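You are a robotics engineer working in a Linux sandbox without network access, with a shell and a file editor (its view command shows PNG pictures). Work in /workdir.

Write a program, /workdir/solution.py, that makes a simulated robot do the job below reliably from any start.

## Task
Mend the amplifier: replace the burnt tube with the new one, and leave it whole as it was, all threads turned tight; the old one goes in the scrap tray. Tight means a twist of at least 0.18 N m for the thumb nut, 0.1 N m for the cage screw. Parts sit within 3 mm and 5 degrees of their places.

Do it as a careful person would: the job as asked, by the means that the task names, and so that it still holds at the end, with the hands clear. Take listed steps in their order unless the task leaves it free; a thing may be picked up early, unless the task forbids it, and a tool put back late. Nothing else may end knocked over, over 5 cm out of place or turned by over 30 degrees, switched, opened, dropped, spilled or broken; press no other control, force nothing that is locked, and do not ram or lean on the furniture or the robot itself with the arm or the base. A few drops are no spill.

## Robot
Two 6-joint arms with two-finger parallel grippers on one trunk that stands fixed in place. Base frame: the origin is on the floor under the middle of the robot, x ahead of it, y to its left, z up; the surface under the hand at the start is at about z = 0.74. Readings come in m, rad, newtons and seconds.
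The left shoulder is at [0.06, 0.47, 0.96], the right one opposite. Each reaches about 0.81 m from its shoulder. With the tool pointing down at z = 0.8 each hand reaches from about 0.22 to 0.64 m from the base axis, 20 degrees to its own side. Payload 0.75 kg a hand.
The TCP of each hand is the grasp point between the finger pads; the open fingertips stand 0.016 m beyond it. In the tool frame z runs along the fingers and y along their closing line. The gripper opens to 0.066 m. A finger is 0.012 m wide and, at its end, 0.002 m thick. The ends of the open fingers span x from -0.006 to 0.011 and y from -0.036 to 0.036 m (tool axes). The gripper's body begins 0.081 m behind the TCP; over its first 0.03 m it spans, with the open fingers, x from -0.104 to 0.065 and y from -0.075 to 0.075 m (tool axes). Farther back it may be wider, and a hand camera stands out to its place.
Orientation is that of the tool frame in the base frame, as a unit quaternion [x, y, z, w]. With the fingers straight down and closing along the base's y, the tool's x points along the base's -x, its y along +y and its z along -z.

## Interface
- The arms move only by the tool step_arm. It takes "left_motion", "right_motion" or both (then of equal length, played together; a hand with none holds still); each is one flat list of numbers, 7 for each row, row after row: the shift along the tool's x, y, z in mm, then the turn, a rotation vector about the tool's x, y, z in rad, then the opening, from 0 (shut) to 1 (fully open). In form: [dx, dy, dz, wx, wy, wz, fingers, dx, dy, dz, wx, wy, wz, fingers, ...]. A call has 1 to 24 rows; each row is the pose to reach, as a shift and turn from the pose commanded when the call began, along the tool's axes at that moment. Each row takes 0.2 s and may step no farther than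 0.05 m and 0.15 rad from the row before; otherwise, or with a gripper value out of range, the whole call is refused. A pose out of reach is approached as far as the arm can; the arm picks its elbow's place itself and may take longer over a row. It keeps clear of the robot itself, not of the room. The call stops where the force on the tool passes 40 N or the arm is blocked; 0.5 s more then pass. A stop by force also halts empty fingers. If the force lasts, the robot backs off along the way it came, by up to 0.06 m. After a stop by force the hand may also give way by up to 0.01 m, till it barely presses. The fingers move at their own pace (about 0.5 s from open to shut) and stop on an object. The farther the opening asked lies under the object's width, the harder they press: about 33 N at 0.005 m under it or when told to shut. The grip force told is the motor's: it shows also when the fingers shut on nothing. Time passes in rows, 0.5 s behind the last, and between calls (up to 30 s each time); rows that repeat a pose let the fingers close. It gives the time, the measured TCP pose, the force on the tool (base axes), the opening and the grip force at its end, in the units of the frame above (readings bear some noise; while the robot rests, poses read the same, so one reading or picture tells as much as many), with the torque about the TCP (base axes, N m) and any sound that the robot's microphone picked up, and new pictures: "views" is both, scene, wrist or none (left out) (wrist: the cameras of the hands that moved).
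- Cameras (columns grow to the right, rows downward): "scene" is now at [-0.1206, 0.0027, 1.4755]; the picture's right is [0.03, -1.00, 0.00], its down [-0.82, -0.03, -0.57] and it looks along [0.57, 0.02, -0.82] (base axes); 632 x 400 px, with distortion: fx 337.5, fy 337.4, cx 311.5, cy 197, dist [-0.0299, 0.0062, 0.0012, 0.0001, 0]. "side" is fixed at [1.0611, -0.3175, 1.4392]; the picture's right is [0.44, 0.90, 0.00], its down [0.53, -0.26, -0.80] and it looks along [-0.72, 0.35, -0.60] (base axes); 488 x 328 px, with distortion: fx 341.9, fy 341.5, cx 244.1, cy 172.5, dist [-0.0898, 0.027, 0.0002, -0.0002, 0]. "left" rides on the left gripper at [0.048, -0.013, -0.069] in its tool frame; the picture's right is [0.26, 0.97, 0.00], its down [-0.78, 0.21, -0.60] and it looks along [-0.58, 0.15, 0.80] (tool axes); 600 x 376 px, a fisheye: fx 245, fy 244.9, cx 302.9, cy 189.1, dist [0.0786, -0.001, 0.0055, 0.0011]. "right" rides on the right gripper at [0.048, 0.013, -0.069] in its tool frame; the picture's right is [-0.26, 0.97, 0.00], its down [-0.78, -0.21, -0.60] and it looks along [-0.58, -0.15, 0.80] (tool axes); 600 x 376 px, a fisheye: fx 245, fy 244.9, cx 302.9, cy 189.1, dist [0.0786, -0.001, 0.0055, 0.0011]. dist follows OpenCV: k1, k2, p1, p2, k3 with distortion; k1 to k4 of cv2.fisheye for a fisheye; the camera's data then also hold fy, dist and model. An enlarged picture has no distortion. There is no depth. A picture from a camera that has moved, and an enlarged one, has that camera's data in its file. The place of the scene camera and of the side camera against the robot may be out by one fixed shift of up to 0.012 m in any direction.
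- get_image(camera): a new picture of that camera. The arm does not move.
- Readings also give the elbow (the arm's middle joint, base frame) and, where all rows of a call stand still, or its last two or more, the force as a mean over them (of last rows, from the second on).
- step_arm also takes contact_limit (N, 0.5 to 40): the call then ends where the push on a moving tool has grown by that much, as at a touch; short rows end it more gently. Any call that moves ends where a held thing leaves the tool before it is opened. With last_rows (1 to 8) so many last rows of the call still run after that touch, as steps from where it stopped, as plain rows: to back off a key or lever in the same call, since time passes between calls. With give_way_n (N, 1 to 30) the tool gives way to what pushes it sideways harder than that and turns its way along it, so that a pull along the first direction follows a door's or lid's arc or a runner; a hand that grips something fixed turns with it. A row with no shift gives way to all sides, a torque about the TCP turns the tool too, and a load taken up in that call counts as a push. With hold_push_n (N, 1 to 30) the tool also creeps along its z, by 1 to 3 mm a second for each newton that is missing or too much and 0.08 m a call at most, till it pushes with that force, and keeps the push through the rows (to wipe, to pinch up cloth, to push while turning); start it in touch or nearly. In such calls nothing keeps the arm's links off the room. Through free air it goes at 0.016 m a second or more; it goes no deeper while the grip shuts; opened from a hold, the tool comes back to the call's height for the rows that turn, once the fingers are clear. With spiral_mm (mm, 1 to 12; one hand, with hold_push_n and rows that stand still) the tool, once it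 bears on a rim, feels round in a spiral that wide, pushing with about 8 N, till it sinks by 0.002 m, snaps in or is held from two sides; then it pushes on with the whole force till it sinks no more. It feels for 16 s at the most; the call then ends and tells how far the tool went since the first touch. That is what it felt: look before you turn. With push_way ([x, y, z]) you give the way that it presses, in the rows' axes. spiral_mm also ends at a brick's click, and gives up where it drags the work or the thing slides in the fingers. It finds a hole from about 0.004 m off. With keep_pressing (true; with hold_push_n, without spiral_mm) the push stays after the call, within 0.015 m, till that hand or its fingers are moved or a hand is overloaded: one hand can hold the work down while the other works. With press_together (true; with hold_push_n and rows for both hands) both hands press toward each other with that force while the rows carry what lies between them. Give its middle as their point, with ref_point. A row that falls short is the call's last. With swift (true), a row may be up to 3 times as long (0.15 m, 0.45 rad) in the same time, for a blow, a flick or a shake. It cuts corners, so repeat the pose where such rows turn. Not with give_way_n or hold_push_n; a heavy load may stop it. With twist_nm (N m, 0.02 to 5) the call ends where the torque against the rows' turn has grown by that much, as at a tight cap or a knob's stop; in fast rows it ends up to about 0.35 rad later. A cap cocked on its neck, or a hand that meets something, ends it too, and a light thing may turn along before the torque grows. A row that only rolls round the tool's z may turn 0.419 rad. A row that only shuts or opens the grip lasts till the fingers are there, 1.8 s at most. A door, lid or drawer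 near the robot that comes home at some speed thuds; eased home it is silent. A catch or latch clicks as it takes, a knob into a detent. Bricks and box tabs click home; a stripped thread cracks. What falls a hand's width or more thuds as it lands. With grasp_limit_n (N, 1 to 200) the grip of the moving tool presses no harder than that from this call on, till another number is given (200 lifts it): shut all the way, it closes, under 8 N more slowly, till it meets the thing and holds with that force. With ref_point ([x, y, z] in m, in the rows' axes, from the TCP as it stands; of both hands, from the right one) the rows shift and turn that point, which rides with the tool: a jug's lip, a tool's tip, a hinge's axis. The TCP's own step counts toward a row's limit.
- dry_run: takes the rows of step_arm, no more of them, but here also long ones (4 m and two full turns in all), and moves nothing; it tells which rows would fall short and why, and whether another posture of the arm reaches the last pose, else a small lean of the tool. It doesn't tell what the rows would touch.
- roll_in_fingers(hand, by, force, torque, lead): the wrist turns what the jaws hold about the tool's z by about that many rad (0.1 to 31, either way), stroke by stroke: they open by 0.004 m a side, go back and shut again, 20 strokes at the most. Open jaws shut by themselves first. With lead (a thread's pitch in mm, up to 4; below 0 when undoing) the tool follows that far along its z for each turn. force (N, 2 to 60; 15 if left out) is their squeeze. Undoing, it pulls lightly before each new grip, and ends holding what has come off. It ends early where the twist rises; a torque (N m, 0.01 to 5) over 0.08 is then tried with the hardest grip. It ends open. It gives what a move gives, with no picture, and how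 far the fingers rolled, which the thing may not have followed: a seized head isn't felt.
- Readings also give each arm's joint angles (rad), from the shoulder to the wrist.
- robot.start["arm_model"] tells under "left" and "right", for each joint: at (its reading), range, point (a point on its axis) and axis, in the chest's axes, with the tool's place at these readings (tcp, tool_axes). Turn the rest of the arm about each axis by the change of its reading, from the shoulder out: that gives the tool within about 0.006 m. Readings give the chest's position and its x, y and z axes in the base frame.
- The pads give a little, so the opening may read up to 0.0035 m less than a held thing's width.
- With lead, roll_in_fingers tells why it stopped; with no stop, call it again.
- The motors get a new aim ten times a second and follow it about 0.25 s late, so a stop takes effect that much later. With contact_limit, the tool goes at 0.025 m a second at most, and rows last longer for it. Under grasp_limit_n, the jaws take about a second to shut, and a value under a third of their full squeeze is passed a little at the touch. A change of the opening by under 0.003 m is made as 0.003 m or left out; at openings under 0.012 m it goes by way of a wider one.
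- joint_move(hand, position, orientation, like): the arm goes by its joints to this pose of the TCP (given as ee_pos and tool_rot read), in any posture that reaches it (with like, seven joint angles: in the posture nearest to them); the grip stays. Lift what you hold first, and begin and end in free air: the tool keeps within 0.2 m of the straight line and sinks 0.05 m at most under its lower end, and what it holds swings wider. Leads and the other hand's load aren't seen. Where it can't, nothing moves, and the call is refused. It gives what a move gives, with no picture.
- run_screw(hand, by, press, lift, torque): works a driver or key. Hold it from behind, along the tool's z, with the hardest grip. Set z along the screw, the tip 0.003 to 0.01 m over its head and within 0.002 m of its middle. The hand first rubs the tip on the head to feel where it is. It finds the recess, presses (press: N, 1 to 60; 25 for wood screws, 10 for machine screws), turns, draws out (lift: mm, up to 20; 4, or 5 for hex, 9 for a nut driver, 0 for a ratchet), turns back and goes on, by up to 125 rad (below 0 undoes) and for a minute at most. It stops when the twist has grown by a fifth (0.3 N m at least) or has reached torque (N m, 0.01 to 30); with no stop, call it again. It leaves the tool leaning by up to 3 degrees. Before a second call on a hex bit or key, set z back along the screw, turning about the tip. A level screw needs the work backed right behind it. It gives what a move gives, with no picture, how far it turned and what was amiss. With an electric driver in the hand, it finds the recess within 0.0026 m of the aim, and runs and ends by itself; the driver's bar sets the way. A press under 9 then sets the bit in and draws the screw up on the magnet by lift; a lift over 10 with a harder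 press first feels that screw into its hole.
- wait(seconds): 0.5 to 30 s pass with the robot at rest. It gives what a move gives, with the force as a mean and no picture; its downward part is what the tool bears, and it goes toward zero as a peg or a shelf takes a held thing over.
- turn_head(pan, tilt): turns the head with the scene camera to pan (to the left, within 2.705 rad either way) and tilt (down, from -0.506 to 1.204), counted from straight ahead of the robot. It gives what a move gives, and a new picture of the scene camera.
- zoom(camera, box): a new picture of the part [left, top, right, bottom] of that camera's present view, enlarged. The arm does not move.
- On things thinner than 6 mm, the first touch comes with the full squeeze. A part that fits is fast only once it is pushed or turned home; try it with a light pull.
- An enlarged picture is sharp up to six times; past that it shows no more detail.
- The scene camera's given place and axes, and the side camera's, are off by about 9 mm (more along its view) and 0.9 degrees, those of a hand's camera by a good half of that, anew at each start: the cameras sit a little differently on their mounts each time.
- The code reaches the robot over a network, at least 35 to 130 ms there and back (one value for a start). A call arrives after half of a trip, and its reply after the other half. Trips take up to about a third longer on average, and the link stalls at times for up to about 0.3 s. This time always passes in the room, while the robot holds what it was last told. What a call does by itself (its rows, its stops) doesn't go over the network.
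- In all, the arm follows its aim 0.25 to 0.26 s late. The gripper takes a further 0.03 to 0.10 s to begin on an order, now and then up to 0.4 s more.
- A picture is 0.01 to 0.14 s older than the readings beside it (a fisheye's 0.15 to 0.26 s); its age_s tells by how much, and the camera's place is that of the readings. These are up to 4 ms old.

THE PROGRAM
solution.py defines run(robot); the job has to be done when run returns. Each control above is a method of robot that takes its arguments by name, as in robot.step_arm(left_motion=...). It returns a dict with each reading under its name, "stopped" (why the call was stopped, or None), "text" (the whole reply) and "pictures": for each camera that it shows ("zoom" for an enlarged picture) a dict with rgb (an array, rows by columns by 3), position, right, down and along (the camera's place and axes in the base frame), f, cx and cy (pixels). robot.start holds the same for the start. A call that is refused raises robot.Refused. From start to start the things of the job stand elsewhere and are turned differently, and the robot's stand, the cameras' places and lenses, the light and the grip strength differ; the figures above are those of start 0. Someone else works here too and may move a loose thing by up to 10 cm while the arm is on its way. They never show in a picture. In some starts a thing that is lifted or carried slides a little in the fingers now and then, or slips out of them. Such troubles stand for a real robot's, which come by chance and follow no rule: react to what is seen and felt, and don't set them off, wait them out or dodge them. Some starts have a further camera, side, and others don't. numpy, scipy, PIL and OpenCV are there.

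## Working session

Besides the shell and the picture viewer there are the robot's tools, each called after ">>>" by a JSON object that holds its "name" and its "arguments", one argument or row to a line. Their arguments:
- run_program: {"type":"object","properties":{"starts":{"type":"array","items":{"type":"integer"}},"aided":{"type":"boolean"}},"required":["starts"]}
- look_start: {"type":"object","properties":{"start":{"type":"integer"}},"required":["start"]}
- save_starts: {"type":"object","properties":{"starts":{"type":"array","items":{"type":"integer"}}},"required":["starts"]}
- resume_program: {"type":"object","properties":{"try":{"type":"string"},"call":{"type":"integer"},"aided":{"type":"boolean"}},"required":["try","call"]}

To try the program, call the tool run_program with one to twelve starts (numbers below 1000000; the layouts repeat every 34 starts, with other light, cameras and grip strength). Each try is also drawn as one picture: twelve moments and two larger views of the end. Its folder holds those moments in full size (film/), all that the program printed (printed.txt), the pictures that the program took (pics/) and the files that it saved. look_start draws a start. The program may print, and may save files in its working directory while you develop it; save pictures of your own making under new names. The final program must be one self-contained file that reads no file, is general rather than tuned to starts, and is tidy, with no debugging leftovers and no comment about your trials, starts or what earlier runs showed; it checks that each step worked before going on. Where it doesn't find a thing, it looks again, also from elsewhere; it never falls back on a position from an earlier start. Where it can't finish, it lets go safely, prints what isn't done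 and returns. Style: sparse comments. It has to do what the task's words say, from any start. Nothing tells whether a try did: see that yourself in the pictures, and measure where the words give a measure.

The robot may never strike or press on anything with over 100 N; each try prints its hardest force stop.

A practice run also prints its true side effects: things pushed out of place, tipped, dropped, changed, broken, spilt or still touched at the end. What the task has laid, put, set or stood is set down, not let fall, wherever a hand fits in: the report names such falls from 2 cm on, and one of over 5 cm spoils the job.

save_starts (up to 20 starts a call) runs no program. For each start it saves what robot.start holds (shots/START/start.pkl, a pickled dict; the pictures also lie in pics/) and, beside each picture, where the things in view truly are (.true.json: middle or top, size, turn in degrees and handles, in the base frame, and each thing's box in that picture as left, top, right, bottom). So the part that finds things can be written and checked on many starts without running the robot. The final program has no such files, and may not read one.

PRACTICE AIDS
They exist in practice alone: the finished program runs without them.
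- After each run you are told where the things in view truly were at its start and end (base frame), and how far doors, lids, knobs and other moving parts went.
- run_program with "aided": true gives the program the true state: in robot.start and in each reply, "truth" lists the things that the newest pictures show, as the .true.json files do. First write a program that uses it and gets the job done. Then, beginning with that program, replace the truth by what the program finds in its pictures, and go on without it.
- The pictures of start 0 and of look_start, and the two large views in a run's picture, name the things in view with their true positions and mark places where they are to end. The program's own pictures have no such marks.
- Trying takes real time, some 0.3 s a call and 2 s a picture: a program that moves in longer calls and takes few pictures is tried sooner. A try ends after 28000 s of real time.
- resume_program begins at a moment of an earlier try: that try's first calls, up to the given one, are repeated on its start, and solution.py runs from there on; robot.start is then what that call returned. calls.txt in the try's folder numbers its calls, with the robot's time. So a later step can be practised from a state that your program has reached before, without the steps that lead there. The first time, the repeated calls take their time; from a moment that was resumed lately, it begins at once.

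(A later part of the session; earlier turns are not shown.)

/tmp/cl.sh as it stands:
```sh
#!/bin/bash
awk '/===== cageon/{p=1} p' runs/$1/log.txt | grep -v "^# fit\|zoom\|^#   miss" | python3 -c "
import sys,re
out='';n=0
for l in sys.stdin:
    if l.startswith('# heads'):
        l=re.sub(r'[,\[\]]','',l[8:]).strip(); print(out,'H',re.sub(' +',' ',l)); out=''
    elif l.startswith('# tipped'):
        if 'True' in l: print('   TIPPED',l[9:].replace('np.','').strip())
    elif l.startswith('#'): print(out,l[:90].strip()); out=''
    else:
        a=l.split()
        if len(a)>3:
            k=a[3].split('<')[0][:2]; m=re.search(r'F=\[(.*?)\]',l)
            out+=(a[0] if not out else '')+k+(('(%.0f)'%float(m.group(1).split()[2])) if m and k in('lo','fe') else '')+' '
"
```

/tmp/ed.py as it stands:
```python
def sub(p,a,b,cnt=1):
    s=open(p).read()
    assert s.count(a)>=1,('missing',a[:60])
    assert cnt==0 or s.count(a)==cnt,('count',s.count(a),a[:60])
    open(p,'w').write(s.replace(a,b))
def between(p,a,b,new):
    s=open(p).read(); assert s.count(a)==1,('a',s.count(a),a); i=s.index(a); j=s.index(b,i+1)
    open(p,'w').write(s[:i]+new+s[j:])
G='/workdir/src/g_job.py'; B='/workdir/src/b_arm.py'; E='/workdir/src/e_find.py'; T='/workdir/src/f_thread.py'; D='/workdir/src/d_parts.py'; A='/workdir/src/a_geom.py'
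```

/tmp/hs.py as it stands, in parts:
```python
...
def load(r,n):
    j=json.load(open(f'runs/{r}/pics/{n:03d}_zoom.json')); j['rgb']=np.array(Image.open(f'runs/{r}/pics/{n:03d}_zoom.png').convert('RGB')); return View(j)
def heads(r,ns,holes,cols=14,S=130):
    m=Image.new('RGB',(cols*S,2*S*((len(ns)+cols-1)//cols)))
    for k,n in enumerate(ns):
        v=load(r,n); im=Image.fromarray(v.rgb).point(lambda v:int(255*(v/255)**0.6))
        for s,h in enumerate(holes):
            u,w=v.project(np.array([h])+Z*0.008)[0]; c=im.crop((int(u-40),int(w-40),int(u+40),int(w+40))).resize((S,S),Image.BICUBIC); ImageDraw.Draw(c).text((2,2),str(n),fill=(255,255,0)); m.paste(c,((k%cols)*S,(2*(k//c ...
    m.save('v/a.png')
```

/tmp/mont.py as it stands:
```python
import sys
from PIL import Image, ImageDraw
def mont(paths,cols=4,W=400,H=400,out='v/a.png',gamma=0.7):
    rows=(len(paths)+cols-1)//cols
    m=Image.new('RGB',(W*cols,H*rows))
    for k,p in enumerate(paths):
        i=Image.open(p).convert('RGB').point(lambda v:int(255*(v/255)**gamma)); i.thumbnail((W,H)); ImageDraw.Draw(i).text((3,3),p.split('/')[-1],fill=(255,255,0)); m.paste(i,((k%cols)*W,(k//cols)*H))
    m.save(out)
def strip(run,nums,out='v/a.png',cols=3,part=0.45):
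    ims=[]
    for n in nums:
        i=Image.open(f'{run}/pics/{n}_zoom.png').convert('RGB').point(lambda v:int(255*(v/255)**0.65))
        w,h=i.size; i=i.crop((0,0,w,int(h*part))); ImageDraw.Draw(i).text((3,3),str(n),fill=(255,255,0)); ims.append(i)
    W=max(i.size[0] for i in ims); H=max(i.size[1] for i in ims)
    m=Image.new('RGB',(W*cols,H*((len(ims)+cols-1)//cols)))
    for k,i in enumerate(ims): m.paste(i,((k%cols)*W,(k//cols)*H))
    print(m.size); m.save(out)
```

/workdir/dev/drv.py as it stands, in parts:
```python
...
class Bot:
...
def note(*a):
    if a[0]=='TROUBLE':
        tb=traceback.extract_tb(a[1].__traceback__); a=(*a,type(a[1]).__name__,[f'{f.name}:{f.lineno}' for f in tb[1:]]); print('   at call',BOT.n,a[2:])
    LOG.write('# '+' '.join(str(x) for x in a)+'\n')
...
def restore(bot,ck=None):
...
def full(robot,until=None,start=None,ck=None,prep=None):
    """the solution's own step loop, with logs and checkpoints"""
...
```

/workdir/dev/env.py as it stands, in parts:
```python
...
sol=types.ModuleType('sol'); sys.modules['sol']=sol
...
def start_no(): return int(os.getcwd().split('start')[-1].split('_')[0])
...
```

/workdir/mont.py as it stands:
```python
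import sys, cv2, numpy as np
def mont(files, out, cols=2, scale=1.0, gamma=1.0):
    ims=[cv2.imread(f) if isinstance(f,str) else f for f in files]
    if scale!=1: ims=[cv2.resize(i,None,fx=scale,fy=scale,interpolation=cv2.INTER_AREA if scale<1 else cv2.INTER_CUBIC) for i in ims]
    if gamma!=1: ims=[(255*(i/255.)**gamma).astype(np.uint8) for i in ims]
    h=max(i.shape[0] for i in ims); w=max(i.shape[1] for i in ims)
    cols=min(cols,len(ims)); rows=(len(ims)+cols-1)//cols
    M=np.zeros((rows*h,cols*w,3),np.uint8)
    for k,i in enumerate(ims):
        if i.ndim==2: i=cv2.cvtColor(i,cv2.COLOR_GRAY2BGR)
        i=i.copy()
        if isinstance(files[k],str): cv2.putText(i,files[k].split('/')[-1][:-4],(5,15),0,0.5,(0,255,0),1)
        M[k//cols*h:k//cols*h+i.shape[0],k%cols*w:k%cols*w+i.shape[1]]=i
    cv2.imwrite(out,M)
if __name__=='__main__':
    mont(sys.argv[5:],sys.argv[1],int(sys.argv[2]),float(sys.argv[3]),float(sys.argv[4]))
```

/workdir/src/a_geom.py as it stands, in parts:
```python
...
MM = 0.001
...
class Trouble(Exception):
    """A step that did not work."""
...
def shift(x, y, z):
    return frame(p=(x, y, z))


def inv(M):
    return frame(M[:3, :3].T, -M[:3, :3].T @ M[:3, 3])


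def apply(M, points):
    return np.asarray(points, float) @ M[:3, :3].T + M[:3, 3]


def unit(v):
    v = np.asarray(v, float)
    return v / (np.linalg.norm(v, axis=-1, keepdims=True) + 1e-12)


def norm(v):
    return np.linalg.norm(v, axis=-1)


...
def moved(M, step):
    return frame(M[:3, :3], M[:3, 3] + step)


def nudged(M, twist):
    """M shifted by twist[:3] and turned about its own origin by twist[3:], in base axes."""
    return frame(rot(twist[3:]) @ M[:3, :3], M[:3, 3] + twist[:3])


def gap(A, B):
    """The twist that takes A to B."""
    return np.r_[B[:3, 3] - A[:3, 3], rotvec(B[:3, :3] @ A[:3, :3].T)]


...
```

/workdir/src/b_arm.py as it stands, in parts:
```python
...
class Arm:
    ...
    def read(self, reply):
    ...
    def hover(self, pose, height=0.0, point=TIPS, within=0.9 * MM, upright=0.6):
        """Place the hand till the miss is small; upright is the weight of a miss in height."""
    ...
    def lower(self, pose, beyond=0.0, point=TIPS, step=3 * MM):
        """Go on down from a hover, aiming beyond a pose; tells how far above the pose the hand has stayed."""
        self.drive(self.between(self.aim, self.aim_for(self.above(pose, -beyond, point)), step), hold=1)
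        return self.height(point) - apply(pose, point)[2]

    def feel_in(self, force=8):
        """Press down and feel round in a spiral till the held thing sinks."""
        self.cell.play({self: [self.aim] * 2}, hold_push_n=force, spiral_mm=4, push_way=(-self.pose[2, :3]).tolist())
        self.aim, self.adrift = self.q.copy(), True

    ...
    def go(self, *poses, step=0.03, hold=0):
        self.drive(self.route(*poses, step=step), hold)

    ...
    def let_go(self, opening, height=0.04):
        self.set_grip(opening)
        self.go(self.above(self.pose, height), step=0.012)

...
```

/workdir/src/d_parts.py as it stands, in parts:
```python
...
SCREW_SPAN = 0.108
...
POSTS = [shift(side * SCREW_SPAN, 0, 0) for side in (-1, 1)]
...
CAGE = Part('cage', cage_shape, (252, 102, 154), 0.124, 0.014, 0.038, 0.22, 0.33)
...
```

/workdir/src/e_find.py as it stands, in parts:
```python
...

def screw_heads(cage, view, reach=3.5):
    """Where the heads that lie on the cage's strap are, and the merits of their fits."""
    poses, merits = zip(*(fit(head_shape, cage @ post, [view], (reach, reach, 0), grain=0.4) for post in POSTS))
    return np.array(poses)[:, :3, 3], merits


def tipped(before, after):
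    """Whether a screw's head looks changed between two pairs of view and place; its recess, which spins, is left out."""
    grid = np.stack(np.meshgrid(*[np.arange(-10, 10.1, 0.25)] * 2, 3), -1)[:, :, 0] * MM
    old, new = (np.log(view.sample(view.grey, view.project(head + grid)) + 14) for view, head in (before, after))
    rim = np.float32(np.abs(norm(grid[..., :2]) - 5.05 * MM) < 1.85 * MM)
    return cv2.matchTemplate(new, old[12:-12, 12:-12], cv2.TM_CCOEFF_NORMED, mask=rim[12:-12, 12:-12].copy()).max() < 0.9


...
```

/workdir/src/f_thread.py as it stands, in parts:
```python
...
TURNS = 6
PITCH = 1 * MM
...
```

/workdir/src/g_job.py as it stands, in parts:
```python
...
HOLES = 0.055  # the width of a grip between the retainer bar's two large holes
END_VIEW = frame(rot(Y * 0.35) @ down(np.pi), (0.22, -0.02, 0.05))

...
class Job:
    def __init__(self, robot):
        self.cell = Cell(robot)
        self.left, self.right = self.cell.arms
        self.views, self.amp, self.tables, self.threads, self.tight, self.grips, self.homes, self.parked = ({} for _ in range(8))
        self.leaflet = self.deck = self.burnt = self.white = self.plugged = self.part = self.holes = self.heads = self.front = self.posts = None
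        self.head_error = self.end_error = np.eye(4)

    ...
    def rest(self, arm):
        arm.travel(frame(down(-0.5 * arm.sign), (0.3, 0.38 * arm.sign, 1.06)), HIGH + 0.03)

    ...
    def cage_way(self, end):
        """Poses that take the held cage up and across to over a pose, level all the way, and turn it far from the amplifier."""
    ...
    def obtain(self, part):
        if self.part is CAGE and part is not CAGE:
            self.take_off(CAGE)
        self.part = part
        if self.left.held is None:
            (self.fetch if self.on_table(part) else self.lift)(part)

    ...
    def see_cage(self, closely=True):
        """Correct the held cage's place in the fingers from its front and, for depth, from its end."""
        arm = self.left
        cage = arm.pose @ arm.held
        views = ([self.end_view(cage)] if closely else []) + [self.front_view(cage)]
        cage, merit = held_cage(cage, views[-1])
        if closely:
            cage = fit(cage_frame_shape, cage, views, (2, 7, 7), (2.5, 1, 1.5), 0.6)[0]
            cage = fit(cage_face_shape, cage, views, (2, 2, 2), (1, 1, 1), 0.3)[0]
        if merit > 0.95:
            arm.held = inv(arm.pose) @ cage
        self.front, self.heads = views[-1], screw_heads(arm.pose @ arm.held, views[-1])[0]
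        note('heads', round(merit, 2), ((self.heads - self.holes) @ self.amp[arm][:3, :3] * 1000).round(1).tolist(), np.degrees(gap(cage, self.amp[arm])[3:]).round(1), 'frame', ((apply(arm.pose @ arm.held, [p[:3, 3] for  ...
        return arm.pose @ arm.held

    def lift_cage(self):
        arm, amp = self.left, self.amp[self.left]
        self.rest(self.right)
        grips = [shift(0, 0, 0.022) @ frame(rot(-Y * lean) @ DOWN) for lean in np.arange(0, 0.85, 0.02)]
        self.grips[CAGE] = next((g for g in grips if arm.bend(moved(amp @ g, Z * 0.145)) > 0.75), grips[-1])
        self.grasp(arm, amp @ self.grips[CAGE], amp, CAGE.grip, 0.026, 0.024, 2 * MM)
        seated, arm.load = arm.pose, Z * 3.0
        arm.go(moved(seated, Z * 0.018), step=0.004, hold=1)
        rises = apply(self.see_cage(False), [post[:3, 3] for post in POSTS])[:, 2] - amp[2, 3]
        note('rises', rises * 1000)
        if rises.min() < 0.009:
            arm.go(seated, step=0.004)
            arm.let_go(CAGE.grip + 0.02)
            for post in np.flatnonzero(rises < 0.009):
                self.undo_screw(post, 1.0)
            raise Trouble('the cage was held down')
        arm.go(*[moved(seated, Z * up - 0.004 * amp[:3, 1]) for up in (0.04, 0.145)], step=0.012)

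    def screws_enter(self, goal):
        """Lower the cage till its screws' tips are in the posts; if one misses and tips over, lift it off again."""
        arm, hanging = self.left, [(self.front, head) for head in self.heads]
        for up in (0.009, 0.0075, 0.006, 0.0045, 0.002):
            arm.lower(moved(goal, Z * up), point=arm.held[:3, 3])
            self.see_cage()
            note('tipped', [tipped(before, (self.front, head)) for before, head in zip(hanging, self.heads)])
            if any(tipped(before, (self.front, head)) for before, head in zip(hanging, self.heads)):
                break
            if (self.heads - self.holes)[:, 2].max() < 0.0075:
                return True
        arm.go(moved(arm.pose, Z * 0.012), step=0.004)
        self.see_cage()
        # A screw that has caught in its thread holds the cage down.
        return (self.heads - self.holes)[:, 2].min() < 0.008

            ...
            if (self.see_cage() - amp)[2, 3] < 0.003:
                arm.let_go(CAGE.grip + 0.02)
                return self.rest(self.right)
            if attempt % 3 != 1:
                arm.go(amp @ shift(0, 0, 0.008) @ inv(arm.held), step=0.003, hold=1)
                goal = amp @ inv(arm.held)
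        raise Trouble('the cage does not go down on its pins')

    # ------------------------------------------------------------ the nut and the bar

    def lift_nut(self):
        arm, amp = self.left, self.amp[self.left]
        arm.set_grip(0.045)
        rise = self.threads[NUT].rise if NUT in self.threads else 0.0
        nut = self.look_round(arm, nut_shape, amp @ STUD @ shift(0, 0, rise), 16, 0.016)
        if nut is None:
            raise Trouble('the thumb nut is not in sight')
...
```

View /workdir/v/a.png

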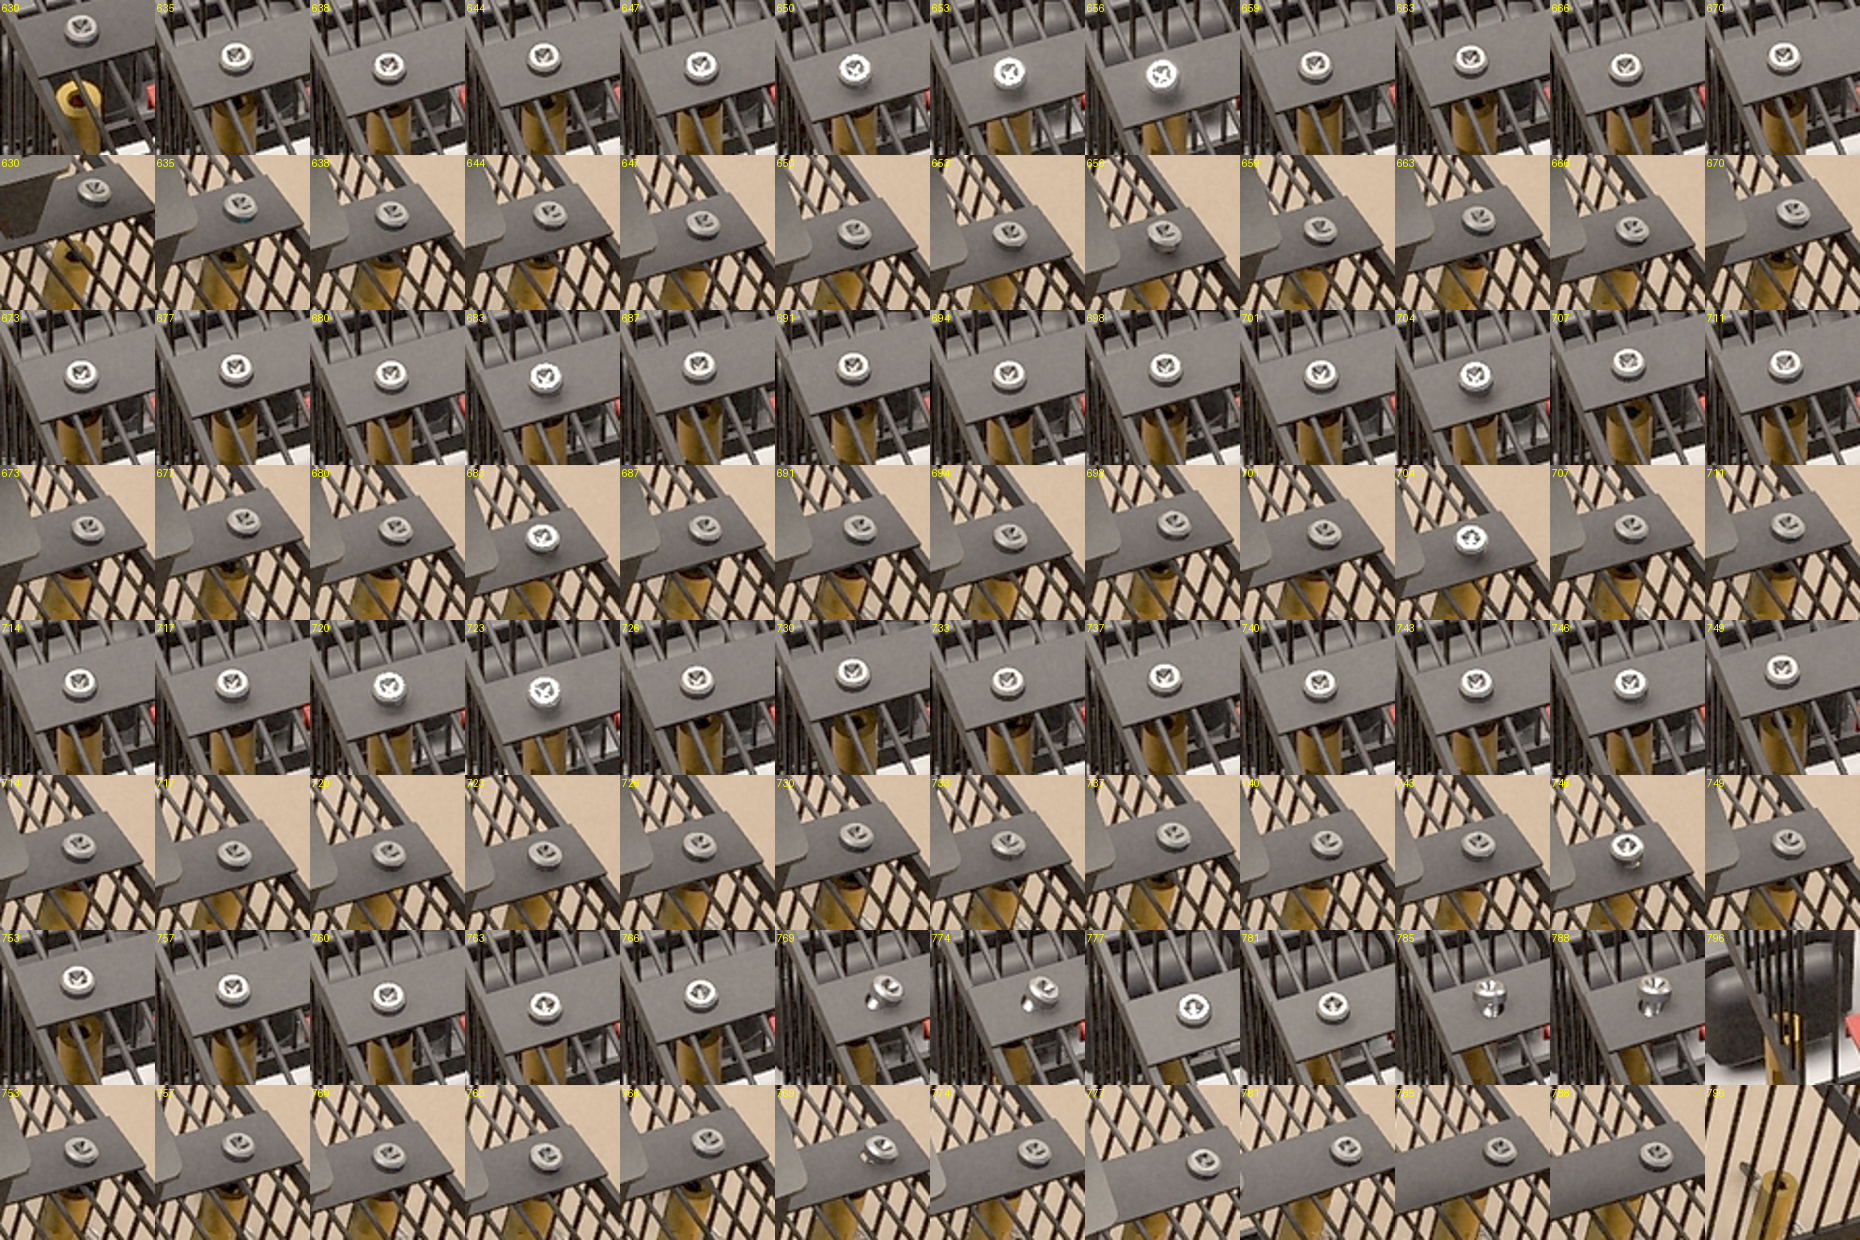

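```bash
cd /workdir && rm -f v/a.png && tail -n +660 runs/102_start646/calls.txt | sed -n 1,50p | awk '{printf "%s:%s:%s ",$1,$2,$4}'; python - <<'E'
exec(open('/tmp/mont.py').read())
import json
r='runs/102_start646'
print(json.load(open(f'{r}/pics/746_zoom.json')).keys())
mont([f'{r}/pics/{n}_zoom.png' for n in (740,743,746,749,753,739,742,745,748,752)],5,400,400)
E
```

```text
660:1097.8:step_arm 661:1097.9:zoom 662:1098.0:zoom 663:1099.4:step_arm 664:1099.5:zoom 665:1099.7:zoom 666:1101.7:step_arm 667:1103.7:step_arm 668:1105.7:step_arm 669:1107.7:step_arm 670:1109.8:step_arm 671:1111.0:step_arm 672:1111.1:zoom 673:1111.2:zoom 674:1112.6:step_arm 675:1112.7:zoom 676:1112.8:zoom 677:1115.1:step_arm 678:1116.3:step_arm 679:1116.4:zoom 680:1116.5:zoom 681:1118.0:step_arm 682:1118.1:zoom 683:1118.2:zoom 684:1119.6:step_arm 685:1119.7:zoom 686:1119.8:zoom 687:1121.1:step_arm 688:1121.2:zoom 689:1121.3:zoom 690:1123.0:step_arm 691:1123.1:zoom 692:1123.2:zoom 693:1127.5:step_arm 694:1127.6:zoom 695:1127.7:zoom 696:1129.5:step_arm 697:1132.1:step_arm 698:1132.2:zoom 699:1132.4:zoom 700:1138.3:step_arm 701:1138.4:zoom 702:1138.5:zoom 703:1140.5:step_arm 704:1141.9:step_arm 705:1145.2:step_arm 706:1146.0:step_arm 707:1147.2:step_arm 708:1148.0:step_arm 709:1148.9:joint_move dict_keys(['position', 'right', 'down', 'along', 'f', 'cx', 'cy', 'age_s'])
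```

View /workdir/v/a.png

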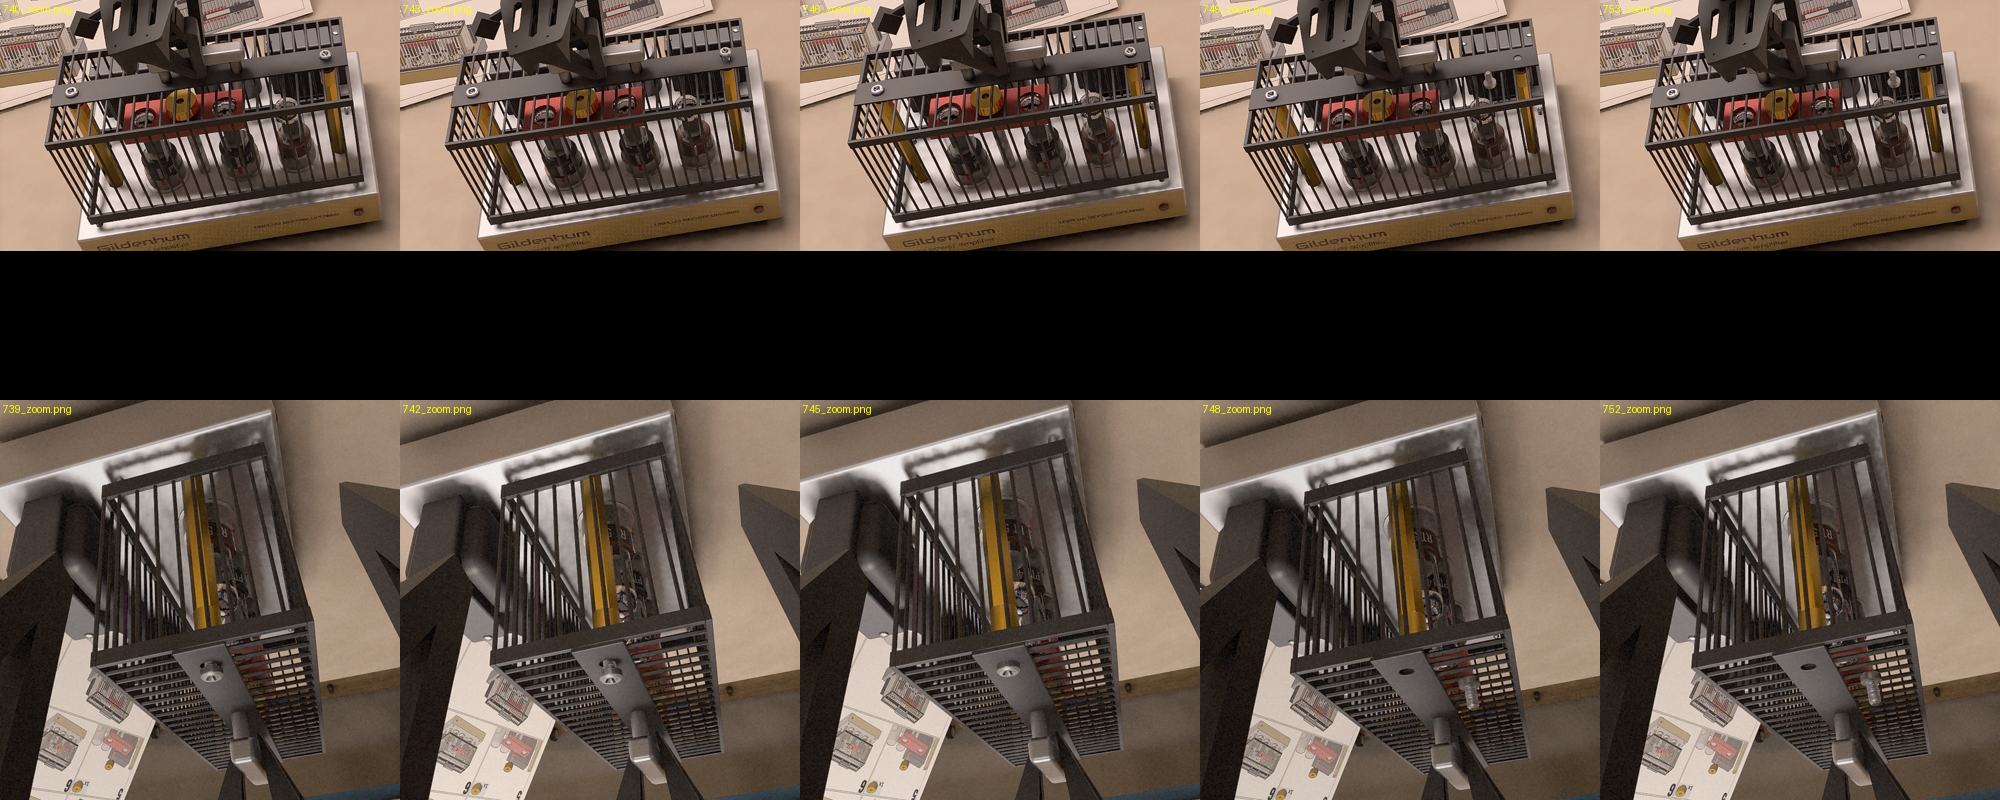

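```bash
cd /workdir && cat > /tmp/st2.py <<'E'
import glob,re,ast,numpy as np
np.set_printoptions(linewidth=200,suppress=True,precision=1)
S=[];En=[]
for f in sorted(glob.glob('runs/*/log.txt')):
    t=open(f).read()
    if '# tipped' not in t or '===== cageon' not in t: continue
    t=t[t.index('===== cageon'):].split('===== d0')[0]
    H=[np.array(ast.literal_eval(re.search(r'(\[\[.*?\]\])',l)[1])) for l in t.splitlines() if l.startswith('# heads')]
    e=[[h[k] for h in H[-5:] if 5.5<h[k,2]<8.3] for k in (0,1)]
    pre=[h for h in H if h[:,2].min()>10][-1]
    S.append(H[-1][:,2]); m=[np.mean(x,0)[:2] if x else np.full(2,np.nan) for x in e]; En.append(np.r_[m[0],m[1]])
    print(f[5:-8][-12:],'pre',pre.ravel(),'in',En[-1],'seat z',S[-1])
print(np.nanmedian(S,0),np.nanstd(S,0),np.nanmedian(En,0),np.nanstd(En,0))
E
python /tmp/st2.py
```

```text
080_start344 pre [-0.3 -0.7 11.9 -0.7 -0.8 11.8] in [-0.6 -0.4 -0.6 -0.4] seat z [0.1 0.3]
080_start351 pre [ 0.8 -0.4 12.9  0.7  0.3 14.5] in [ 0.1 -1.1 -0.2  0.2] seat z [-0.1 -0.3]
080_start352 pre [-0.1 -0.6 14.5 -0.3 -0.4 12.8] in [ 0.1 -0.2  nan  nan] seat z [ 0.3 -0.2]
080_start355 pre [-0.   0.4 13.5 -0.2  0.9 14.9] in [ 0.  -0.7  nan  nan] seat z [1.7 0.6]
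080_start358 pre [-0.2 -0.5 11.7 -0.3  0.  11.5] in [-0.1 -0.4 -0.4 -0.2] seat z [0.8 0.1]
080_start360 pre [-0.2  0.4 12.1 -0.3  0.4 12.5] in [-0.1  0.3 -0.1  0.1] seat z [0.2 0.1]
080_start364 pre [-0.1  1.  12.8 -0.2  0.  13. ] in [ 0.3 -0.7  0.  -0.6] seat z [-0.1  0.2]
081_start351 pre [ 0.4  0.3 11.8 -0.7  0.7 13.1] in [ 0.1 -0.4  nan  nan] seat z [0.6 1.3]
081_start367 pre [-0.6  0.9 11.8  0.4  0.1 12.8] in [-0.2 -0.1 -0.1 -0.1] seat z [-0.3 -1.1]
081_start373 pre [-0.2 -0.1 11.7 -0.7  0.4 11.5] in [-0.1 -0.7  0.  -0.2] seat z [-0.  -0.3]
081_start414 pre [-0.1 -0.2 12.1 -0.3 -0.9 12.8] in [-0.1  0.  -0.1  0.1] seat z [-0.5 -0.1]
081_start421 pre [-0.2  0.1 10.8 -0.4 -0.2 10.5] in [-0.1 -0.3 -0.1  0.2] seat z [-0.6 -0.2]
081_start424 pre [ 0.8  0.4 11.3 -0.2  0.1 12.1] in [ 0.   0.  -0.1 -0.6] seat z [-0.1  0. ]
081_start425 pre [ 0.9 -0.6 12.4 -1.1 -0.3 14.5] in [-0.   0.1 -0.7 -0.2] seat z [-1.9  1.5]
081_start427 pre [ 0.4 -0.1 11.6 -0.5 -0.4 11.7] in [-0.1  0.2 -0.2 -0.1] seat z [ 0.1 -0. ]
088_start442 pre [-0.7  0.  12.  -0.3  0.5 12.7] in [ nan  nan  0.1 -0.2] seat z [-0.  -0.1]
088_start443 pre [ 0.3  0.  12.6  0.1  0.3 11.7] in [ 0.   0.1 -0.1 -0.2] seat z [0.  0.1]
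088_start450 pre [ 0.4  0.1 12.1 -0.1 -0.5 12.2] in [ 0.   0.6 -0.1  0.1] seat z [0.2 0.3]
088_start452 pre [ 0.6  0.6 12.1  0.4 -1.2 10.2] in [ 0.   0.1 -0.1 -0.5] seat z [2.3 0.7]
088_start457 pre [ 0.9  0.5 11.3  0.5  0.2 12.7] in [ 0.2 -0.5  nan  nan] seat z [-1.6  1.4]
088_start460 pre [-0.5 -0.9 10.9 -0.6 -0.3 11.2] in [-0.2  0.1 -0.2 -0.2] seat z [-0.1 -0.3]
088_start467 pre [ 0.3 -0.6 12.8  0.2 -0.  13. ] in [ 0.  -0.1 -0.1 -0.6] seat z [-1.1  0.2]
088_start473 pre [-0.7  0.4 12.3 -0.5  0.5 13.2] in [-0.2  0.4 -0.1  0. ] seat z [-0.4 -0.4]
089_start511 pre [-0.6 -0.5 11.7 -1.1 -0.1 12.4] in [ 0.2 -0.3  nan  nan] seat z [ 0.1 -0.4]
089_start514 pre [ 0.3  1.  12.1  0.6  0.6 12. ] in [-0.1 -0.2  0.2  0.2] seat z [ 0.1 -0.3]
089_start518 pre [ 0.8 -0.1 12.1 -0.4  1.1 12.6] in [ 0.  -0.1 -0.1 -0.3] seat z [-0.3 -0.1]
089_start519 pre [-0.8 -0.  11.1 -1.5 -0.5 12.1] in [ 0.   0.  -0.2 -0.4] seat z [1.2 1.3]
089_start521 pre [ 0.8  0.6 11.2  0.7  0.8 12.3] in [ 0.1 -0.5 -0.1 -0.4] seat z [-1.2  1.6]
089_start524 pre [-0.4  0.1 11.  -0.3  0.2 13.2] in [ 0.1 -0.3  0.  -0.9] seat z [0.9 0.6]
089_start525 pre [ 0.6  0.2 11.1  0.7 -0.7 11.7] in [-0.2 -0.3 -0.1 -0.6] seat z [-0.6  1.4]
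089_start531 pre [ 0.3  0.6 11.7  0.4  0.1 12. ] in [-0.3 -0.5 -0.2 -0.1] seat z [-0.1  0.2]
089_start541 pre [ 0.5 -0.3 11.1  1.  -0.1 10.1] in [-0.1 -0.1  0.3  0.1] seat z [ 0.4 -0.2]
089_start555 pre [-0.1 -0.1 10.4 -0.4  0.6 10.4] in [ 0.3  0.  -0.2  1.8] seat z [-0.1  0. ]
090_start560 pre [-0.1 -0.3 12.5  0.7  0.8 13.1] in [-0.1  0.2  nan  nan] seat z [-0.3 -0.1]
090_start561 pre [ 1.  -0.5 12.9 -0.8 -0.2 13.5] in [ 0.1 -0.2  0.1  0.3] seat z [0.3 0.1]
090_start562 pre [ 0.7 -0.  13.4  0.5 -0.9 14.2] in [ nan  nan  0.  -0.2] seat z [0.1 0.2]
090_start564 pre [-0.3 -0.4 11.8 -0.4 -0.2 11.2] in [ 0.1 -0.2  0.1  0.1] seat z [ 0.4 -0.2]
090_start565 pre [-0.5  0.7 12.1 -0.9 -0.4 13.6] in [ 0.2 -0.2  0.1  0.1] seat z [-0.1 -0. ]
090_start571 pre [ 0.9  0.4 13.   0.9  0.5 13.5] in [ 0.  -0.1 -0.2 -0.2] seat z [0.4 0.2]
090_start575 pre [-0.3 -0.  12.4  0.5 -0.2 12. ] in [-0.6 -0.4 -0.3 -0.3] seat z [-0.6 -0.5]
090_start582 pre [ 0.1 -0.1 13.3  0.7 -0.3 13.2] in [-0.6 -0.1 -0.1  0. ] seat z [-0.2  0.1]
090_start586 pre [-0.4 -0.2 10.5 -0.9 -0.3 12.5] in [-0.4  0.2  0.4 -0.7] seat z [-0.4  0.1]
090_start589 pre [-2.   0.  12.9 -2.  -2.3 13.1] in [-1.   0.1  1.7  9.2] seat z [-3.   1.7]
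090_start592 pre [-0.2  0.  11.5 -0.4 -1.  12. ] in [ 0.   0.1 -0.1  0.1] seat z [0.3 0.2]
090_start593 pre [ 0.2  0.1 12.9 -0.2  0.4 13. ] in [ nan  nan  0.  -0.2] seat z [-0.4 -0.3]
093_start595 pre [ 1.   0.5 10.3  0.9  0.7 10.2] in [-0.2 -0.2 -0.2 -0.1] seat z [-0.1  0.1]
093_start596 pre [ 1.3 -0.8 11.3 -0.5 -0.1 12.2] in [ 0.2 -0.8 -0.4  0.2] seat z [ 0.2 -0.2]
093_start597 pre [ 0.7  0.3 12.1  0.3  0.9 11.8] in [ 0.  -0.1 -0.3 -0.2] seat z [-0.1 -0.1]
093_start599 pre [-0.3 -0.  12.7 -0.3 -0.1 13.3] in [-0.1 -0.3 -0.1 -0.2] seat z [0.3 0.2]
093_start616 pre [-0.7 -0.5 12.9 -0.3 -0.9 12. ] in [-0.3  0.  -0.5 -0.6] seat z [0.2 0.3]
093_start620 pre [-0.2 -0.2 11.5 -0.5 -0.3 11.9] in [-0.1 -0.7 -0.1 -0.1] seat z [0.8 0.4]
093_start623 pre [ 2.7  0.1 19.5  0.8  3.8 18. ] in [-2.2 13.6  nan  nan] seat z [-2.1  2.6]
093_start626 pre [ 0.7  0.2 10.2  0.1 -0.9 11.1] in [-0.1  0.   nan  nan] seat z [0.2 0.1]
093_start627 pre [-0.6  0.1 13.3  0.7 -0.1 12.8] in [-0.1 -0.2 -0.1 -0.1] seat z [0.4 0. ]
093_start630 pre [ 0.8  0.4 10.3  0.2  0.7 11. ] in [ 0.2  0.1 -0.1  0.3] seat z [1.6 0.3]
103_start452 pre [ 1.1 -1.2 10.9 -0.1 -1.  12.9] in [ 0.3 -0.   nan  nan] seat z [ 1.8 -0.1]
103_start521 pre [-0.9  1.1 16.  -1.7 -8.3 17.8] in [nan nan nan nan] seat z [-15.4 -10.5]
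103_start596 pre [ 1.1  0.4 13.8  1.   0.1 15. ] in [ nan  nan  0.  -0.1] seat z [0.7 0. ]
103_start640 pre [ 0.6  0.3 13.5  0.7  0.4 13.1] in [-0.1 -0.2  0.3 -0.4] seat z [0.1 0.3]
103_start646 pre [-0.5  0.4 11.  -0.6  1.1 12.1] in [-0.1 -0.4  0.   0.4] seat z [-0.  -0.1]
103_start647 pre [-0.1  0.7 11.4 -0.4  0.4 12.1] in [ nan  nan -0.1  0. ] seat z [-0.   0.7]
103_start650 pre [ 0.4 -0.5 11.6  0.8 -0.7 12.2] in [ nan  nan -0.1 -0.3] seat z [-0.1 -0.3]
[0.  0.1] [2.1 1.5] [-0.1 -0.1 -0.1 -0.2] [0.4 1.9 0.3 1.3]
```

```bash
cd /workdir && cat > /tmp/e1.py <<'E'
exec(open('/tmp/ed.py').read())
sub('src/e_find.py','''def screw_heads(cage, view, reach=3.5):
    """Where the heads that lie on the cage's strap are, and the merits of their fits."""
    poses, merits = zip(*(fit(head_shape, cage @ post, [view], (reach, reach, 0), grain=0.4) for post in POSTS))
''','''def screw_heads(cage, view, reach=3.5, lowest=0.0):
    """Where the heads are that lie on the cage's strap, or stand over it at a lowest height, and the merits of their fits."""
    guesses = [moved(M, Z * max(0, lowest - M[2, 3])) for M in (cage @ post for post in POSTS)]
    poses, merits = zip(*(fit(head_shape, guess, [view], (reach, reach, 0), grain=0.4) for guess in guesses))
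''')
s=open(G).read()
a=s.index("        self.front, self.heads = views[-1], screw_heads(arm.pose @ arm.held, views[-1])[0]")
b=s.index("    def lift_cage(self):")
s=s[:a]+'''        cage, seat = arm.pose @ arm.held, self.amp[arm][2, 3]
        self.front, self.heads = views[-1], screw_heads(cage, views[-1], lowest=seat + TURNS * PITCH)[0]
        self.rises = np.array([(cage @ post)[2, 3] - seat for post in POSTS])
        note('heads', round(merit, 2), (np.c_[((self.heads - self.holes) @ self.amp[arm][:3, :3])[:, :2], self.rises] * 1000).round(1).tolist(), np.degrees(gap(cage, self.amp[arm])[3:]).round(1), 'frame', (((apply(cage, [p[:3, 3] for p in POSTS]) - self.holes) @ self.amp[arm][:3, :3])[:, :2] * 1000).round(1).tolist())
        return cage

'''+s[b:]
a=s.index("    def screws_enter(self, goal):")
b=s.index("    # ------------------------------------------------------------ the nut and the bar")
s=s[:a]+'''    def missed_posts(self, hanging):
        """Which screws have tipped or been pushed up since they hung free, as they are when their tips miss the holes."""
        changed = [tipped(before, (self.front, head)) for before, head in zip(hanging, self.heads)]
        note('tipped', changed)
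        return (self.rises < TOUCH) & (changed | (norm((self.heads - self.holes)[:, :2]) > np.where(self.rises < 0.008, 1.8, 2.6) * MM))

    def line_up_cage(self):
        """Lower the cage in steps till both screws have entered their posts; tells the hand's pose at the seat."""
        arm, amp = self.left, self.amp[self.left]
        self.see_cage()
        goal, targets, hanging = amp @ inv(arm.held), self.holes.copy(), [(self.front, head) for head in self.heads]
        for attempt in range(30):
            arm.hover(moved(goal, Z * 0.022), point=arm.held[:3, 3], within=1.0 * MM, upright=0.25)
            for up in (0.017, 0.0125, 0.009, 0.0075, 0.006, 0.0045, 0.002):
                arm.lower(moved(goal, Z * up), point=arm.held[:3, 3])
                tilt = gap(self.see_cage(), amp)[3:5]
                off = (targets - self.heads) * [1, 1, 0]
                span, yaw = (off[1] - off[0]) @ amp[:3, :2] / 2 / [1, SCREW_SPAN]
                if self.rises.min() > TOUCH:
                    hanging = [(self.front, head) for head in self.heads]
                    within = max(MM, abs(span) + 0.5 * MM) + 0.05 * MM * attempt + MM * (self.rises.min() > 0.015)
                    if max(norm(off).max(), 0.11 * norm(tilt)) > within:
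                        goal = nudged(goal @ arm.held, 0.7 * np.r_[off.mean(0), tilt, yaw]) @ inv(arm.held)
                        break
                elif (missed := self.missed_posts(hanging)).any():
                    # A screw that stands on its post leans away from the hole.
                    sights = self.heads - self.front.eye
                    leans = self.heads + sights * (amp[2, 3] + TOUCH - self.heads[:, 2:]) / sights[:, 2:] - self.holes
                    aside = targets - self.holes - missed[:, None] * 0.8 * MM * unit(leans * [1, 1, 0])
                    targets = self.holes + np.clip(aside, -2 * MM, 2 * MM)
                    note('missed', missed, 'leans', (leans @ amp[:3, :2] * 1000).round(1).tolist(), 'aside', (aside @ amp[:3, :2] * 1000).round(1).tolist())
                    arm.go(moved(arm.pose, Z * 0.016), step=0.003)
                    break
                elif self.rises.max() < 0.0075:
                    return goal
            goal = moved(goal, Z * (amp - goal @ arm.held)[2, 3])
        return goal

    def seat_cage(self):
        """Bring the cage down over its pins; tells whether it is there."""
        arm, amp = self.left, self.amp[self.left]
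        goal = self.line_up_cage()
        for attempt in range(3):
            if attempt == 2:
                arm.feel_in()
            else:
                arm.lower(goal, 0.004, arm.held[:3, 3])
            if np.abs(self.see_cage() - amp)[:3, 3].max() < 0.003:
                return True
            if attempt == 0:
                arm.go(amp @ shift(0, 0, 0.008) @ inv(arm.held), step=0.003, hold=1)
                goal = amp @ inv(arm.held)
        return False

    def cage_on(self):
        arm, amp = self.left, self.amp[self.left]
        self.rest(self.right)
        self.obtain(CAGE)
        over = lambda up: amp @ shift(0, -0.0045, up) @ inv(arm.held)
        arm.load, (top, *across) = Z * 3.0, self.cage_way(over(0))
        arm.go(top, step=0.02)
        arm.go(*across, over(0.145), step=0.02, hold=2)
        self.see_cage(False)
        arm.bias = np.zeros(3)
        arm.go(over(0.145), over(0.035), step=0.012, hold=2)
        for _ in range(3):
            if self.seat_cage():
                arm.let_go(CAGE.grip + 0.02)
                return self.rest(self.right)
            arm.go(moved(arm.pose, Z * 0.025), step=0.003, hold=1)
        raise Trouble('the cage does not go down on its pins')

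'''+s[b:]
s=s.replace('''        rises = apply(self.see_cage(False), [post[:3, 3] for post in POSTS])[:, 2] - amp[2, 3]
        note('rises', rises * 1000)
        if rises.min() < 0.009:''','''        self.see_cage(False)
        if self.rises.min() < 0.009:''').replace("np.flatnonzero(rises < 0.009)","np.flatnonzero(self.rises < 0.009)")
s=s.replace("self.heads = self.front = self.posts = None","self.heads = self.rises = self.front = self.posts = None")
s=s.replace("END_VIEW = ","TOUCH = 0.0105  # the cage's height at which its screws' tips reach the posts\nEND_VIEW = ",1)
open(G,'w').write(s)
E
python /tmp/e1.py && grep -n "^def norm\|^def unit" -A2 src/a_geom.py
cat > dev/sol_cage.py <<'E'
exec(open('/workdir/dev/drv.py').read())
ROUNDS=[(0,0)]*4
def rounds(job):
    arm, amp = job.left, job.amp[job.left]
    job.rest(job.right); job.obtain(sol.CAGE)
    over = lambda up: amp @ shift(0, -0.0045, up) @ inv(arm.held)
    arm.load, (top, *across) = Z * 3.0, job.cage_way(over(0))
    arm.go(top, step=0.02); arm.go(*across, over(0.145), step=0.02, hold=2)
    job.see_cage(False); arm.bias = np.zeros(3)
    arm.go(over(0.145), over(0.035), step=0.012, hold=2)
    for k,b in enumerate(ROUNDS):
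        note('ROUND',k,b); n=BOT.n
        ok=job.seat_cage(); r=job.rises*1000
        arm.go(moved(arm.pose, Z*0.025), step=0.003, hold=1); job.see_cage()
        print(k,ok,BOT.n-n,r.round(1),'lifted',(job.rises*1000).round(1))
def run(robot):
    global LOG,BOT
    LOG=open('log.txt','w'); os.makedirs('f',exist_ok=True); bot=BOT=Bot(robot)
    job=bot.job=restore(bot,f'/workdir/runs/103_start{start_no()}/ck_*_p4.pkl')
    for a in job.cell.arms: a.read(robot.start)
    note('=====','cageon'); job.cell.fallen=None
    rounds(job)
E
cp dev/sol_cage.py solution.py; sed -i "s/print(out,l\[:90\].strip())/print(out,l[:130].strip())/" /tmp/cl.sh
```

```text
57:def unit(v):
58-    v = np.asarray(v, float)
59-    return v / (np.linalg.norm(v, axis=-1, keepdims=True) + 1e-12)
--
62:def norm(v):
63-    return np.linalg.norm(v, axis=-1)
64-
```

>>> {"name": "resume_program", "arguments": {
  "try": "103_start589",
  "call": 567
}}

```text
start 589: the program ran to its end; ended at 1294 s after 267 calls; force stops 0; side effects: pa cage is still touched; picture: runs/105_start589/film.png
truly, at the start (base frame, m): tube retainer bar middle [0.409, -0.016, 0.879], turned -90.0 degrees; tube cage middle [0.409, -0.04, 0.873], turned -90.0 degrees; rectifier tube middle [0.409, -0.106, 0.838], turned -90.0 degrees; tube middle [0.409, -0.052, 0.842], turned -90.0 degrees; tube middle [0.284, -0.078, 0.755], turned 104.0 degrees; thumb nut middle [0.409, -0.016, 0.893], turned -90.0 degrees; cage screw middle [0.409, 0.068, 0.916], turned -90.0 degrees; cage screw middle [0.409, -0.148, 0.916], turned -90.0 degrees; burnt tube middle [0.409, 0.02, 0.842], turned -90.0 degrees; scrap top [0.414, -0.411, 0.744], turned -58.0 degrees; cross screwdriver middle [0.46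, -0.255, 0.755], turned 0.0 degrees; tube power amplifier middle [0.445, -0.04, 0.829], turned -90.0 degrees; scrap tray middle [0.414, -0.411, 0.756], turned -58.0 degrees; leaflet middle [0.704, -0.029, 0.873], turned -82.0 degrees
truly, at the end (base frame, m): tube retainer bar middle [0.409, -0.016, 0.879], turned -91.0 degrees; tube cage middle [0.409, -0.043, 0.893], turned -90.0 degrees; rectifier tube middle [0.409, -0.106, 0.838], turned -90.0 degrees; tube middle [0.409, -0.052, 0.842], turned -90.0 degrees; tube middle [0.409, 0.02, 0.842], turned -91.0 degrees; thumb nut middle [0.409, -0.016, 0.893], turned -28.0 degrees; cage screw middle [0.408, 0.066, 0.935], turned 34.0 degrees; cage screw middle [0.409, -0.15, 0.936], turned 19.0 degrees; burnt tube middle [0.407, -0.41, 0.759], turned 144.0 degrees; scrap top [0.414, -0.411, 0.744], turned -58.0 degrees; tube power amplifier middle [0.445, -0.04, 0.829], turned -90.0 degrees; cross screwdriver middle [0.46, -0.255, 0.755], turned 0.0 degrees; scrap tray middle [0.414, -0.411, 0.756], turned -58.0 degrees; leaflet middle [0.704, -0.029, 0.873], turned -82.0 degrees
restored /workdir/runs/103_start589/ck_1026.8_p4.pkl
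0 True 50 [0.4 2. ] lifted [17.  22.7]
1 True 31 [0.6 0.2] lifted [16.7 22.2]
2 True 115 [0.4 0.3] lifted [20.9 20.3]
3 True 52 [0.3 0.2] lifted [19.9 20.3]
```

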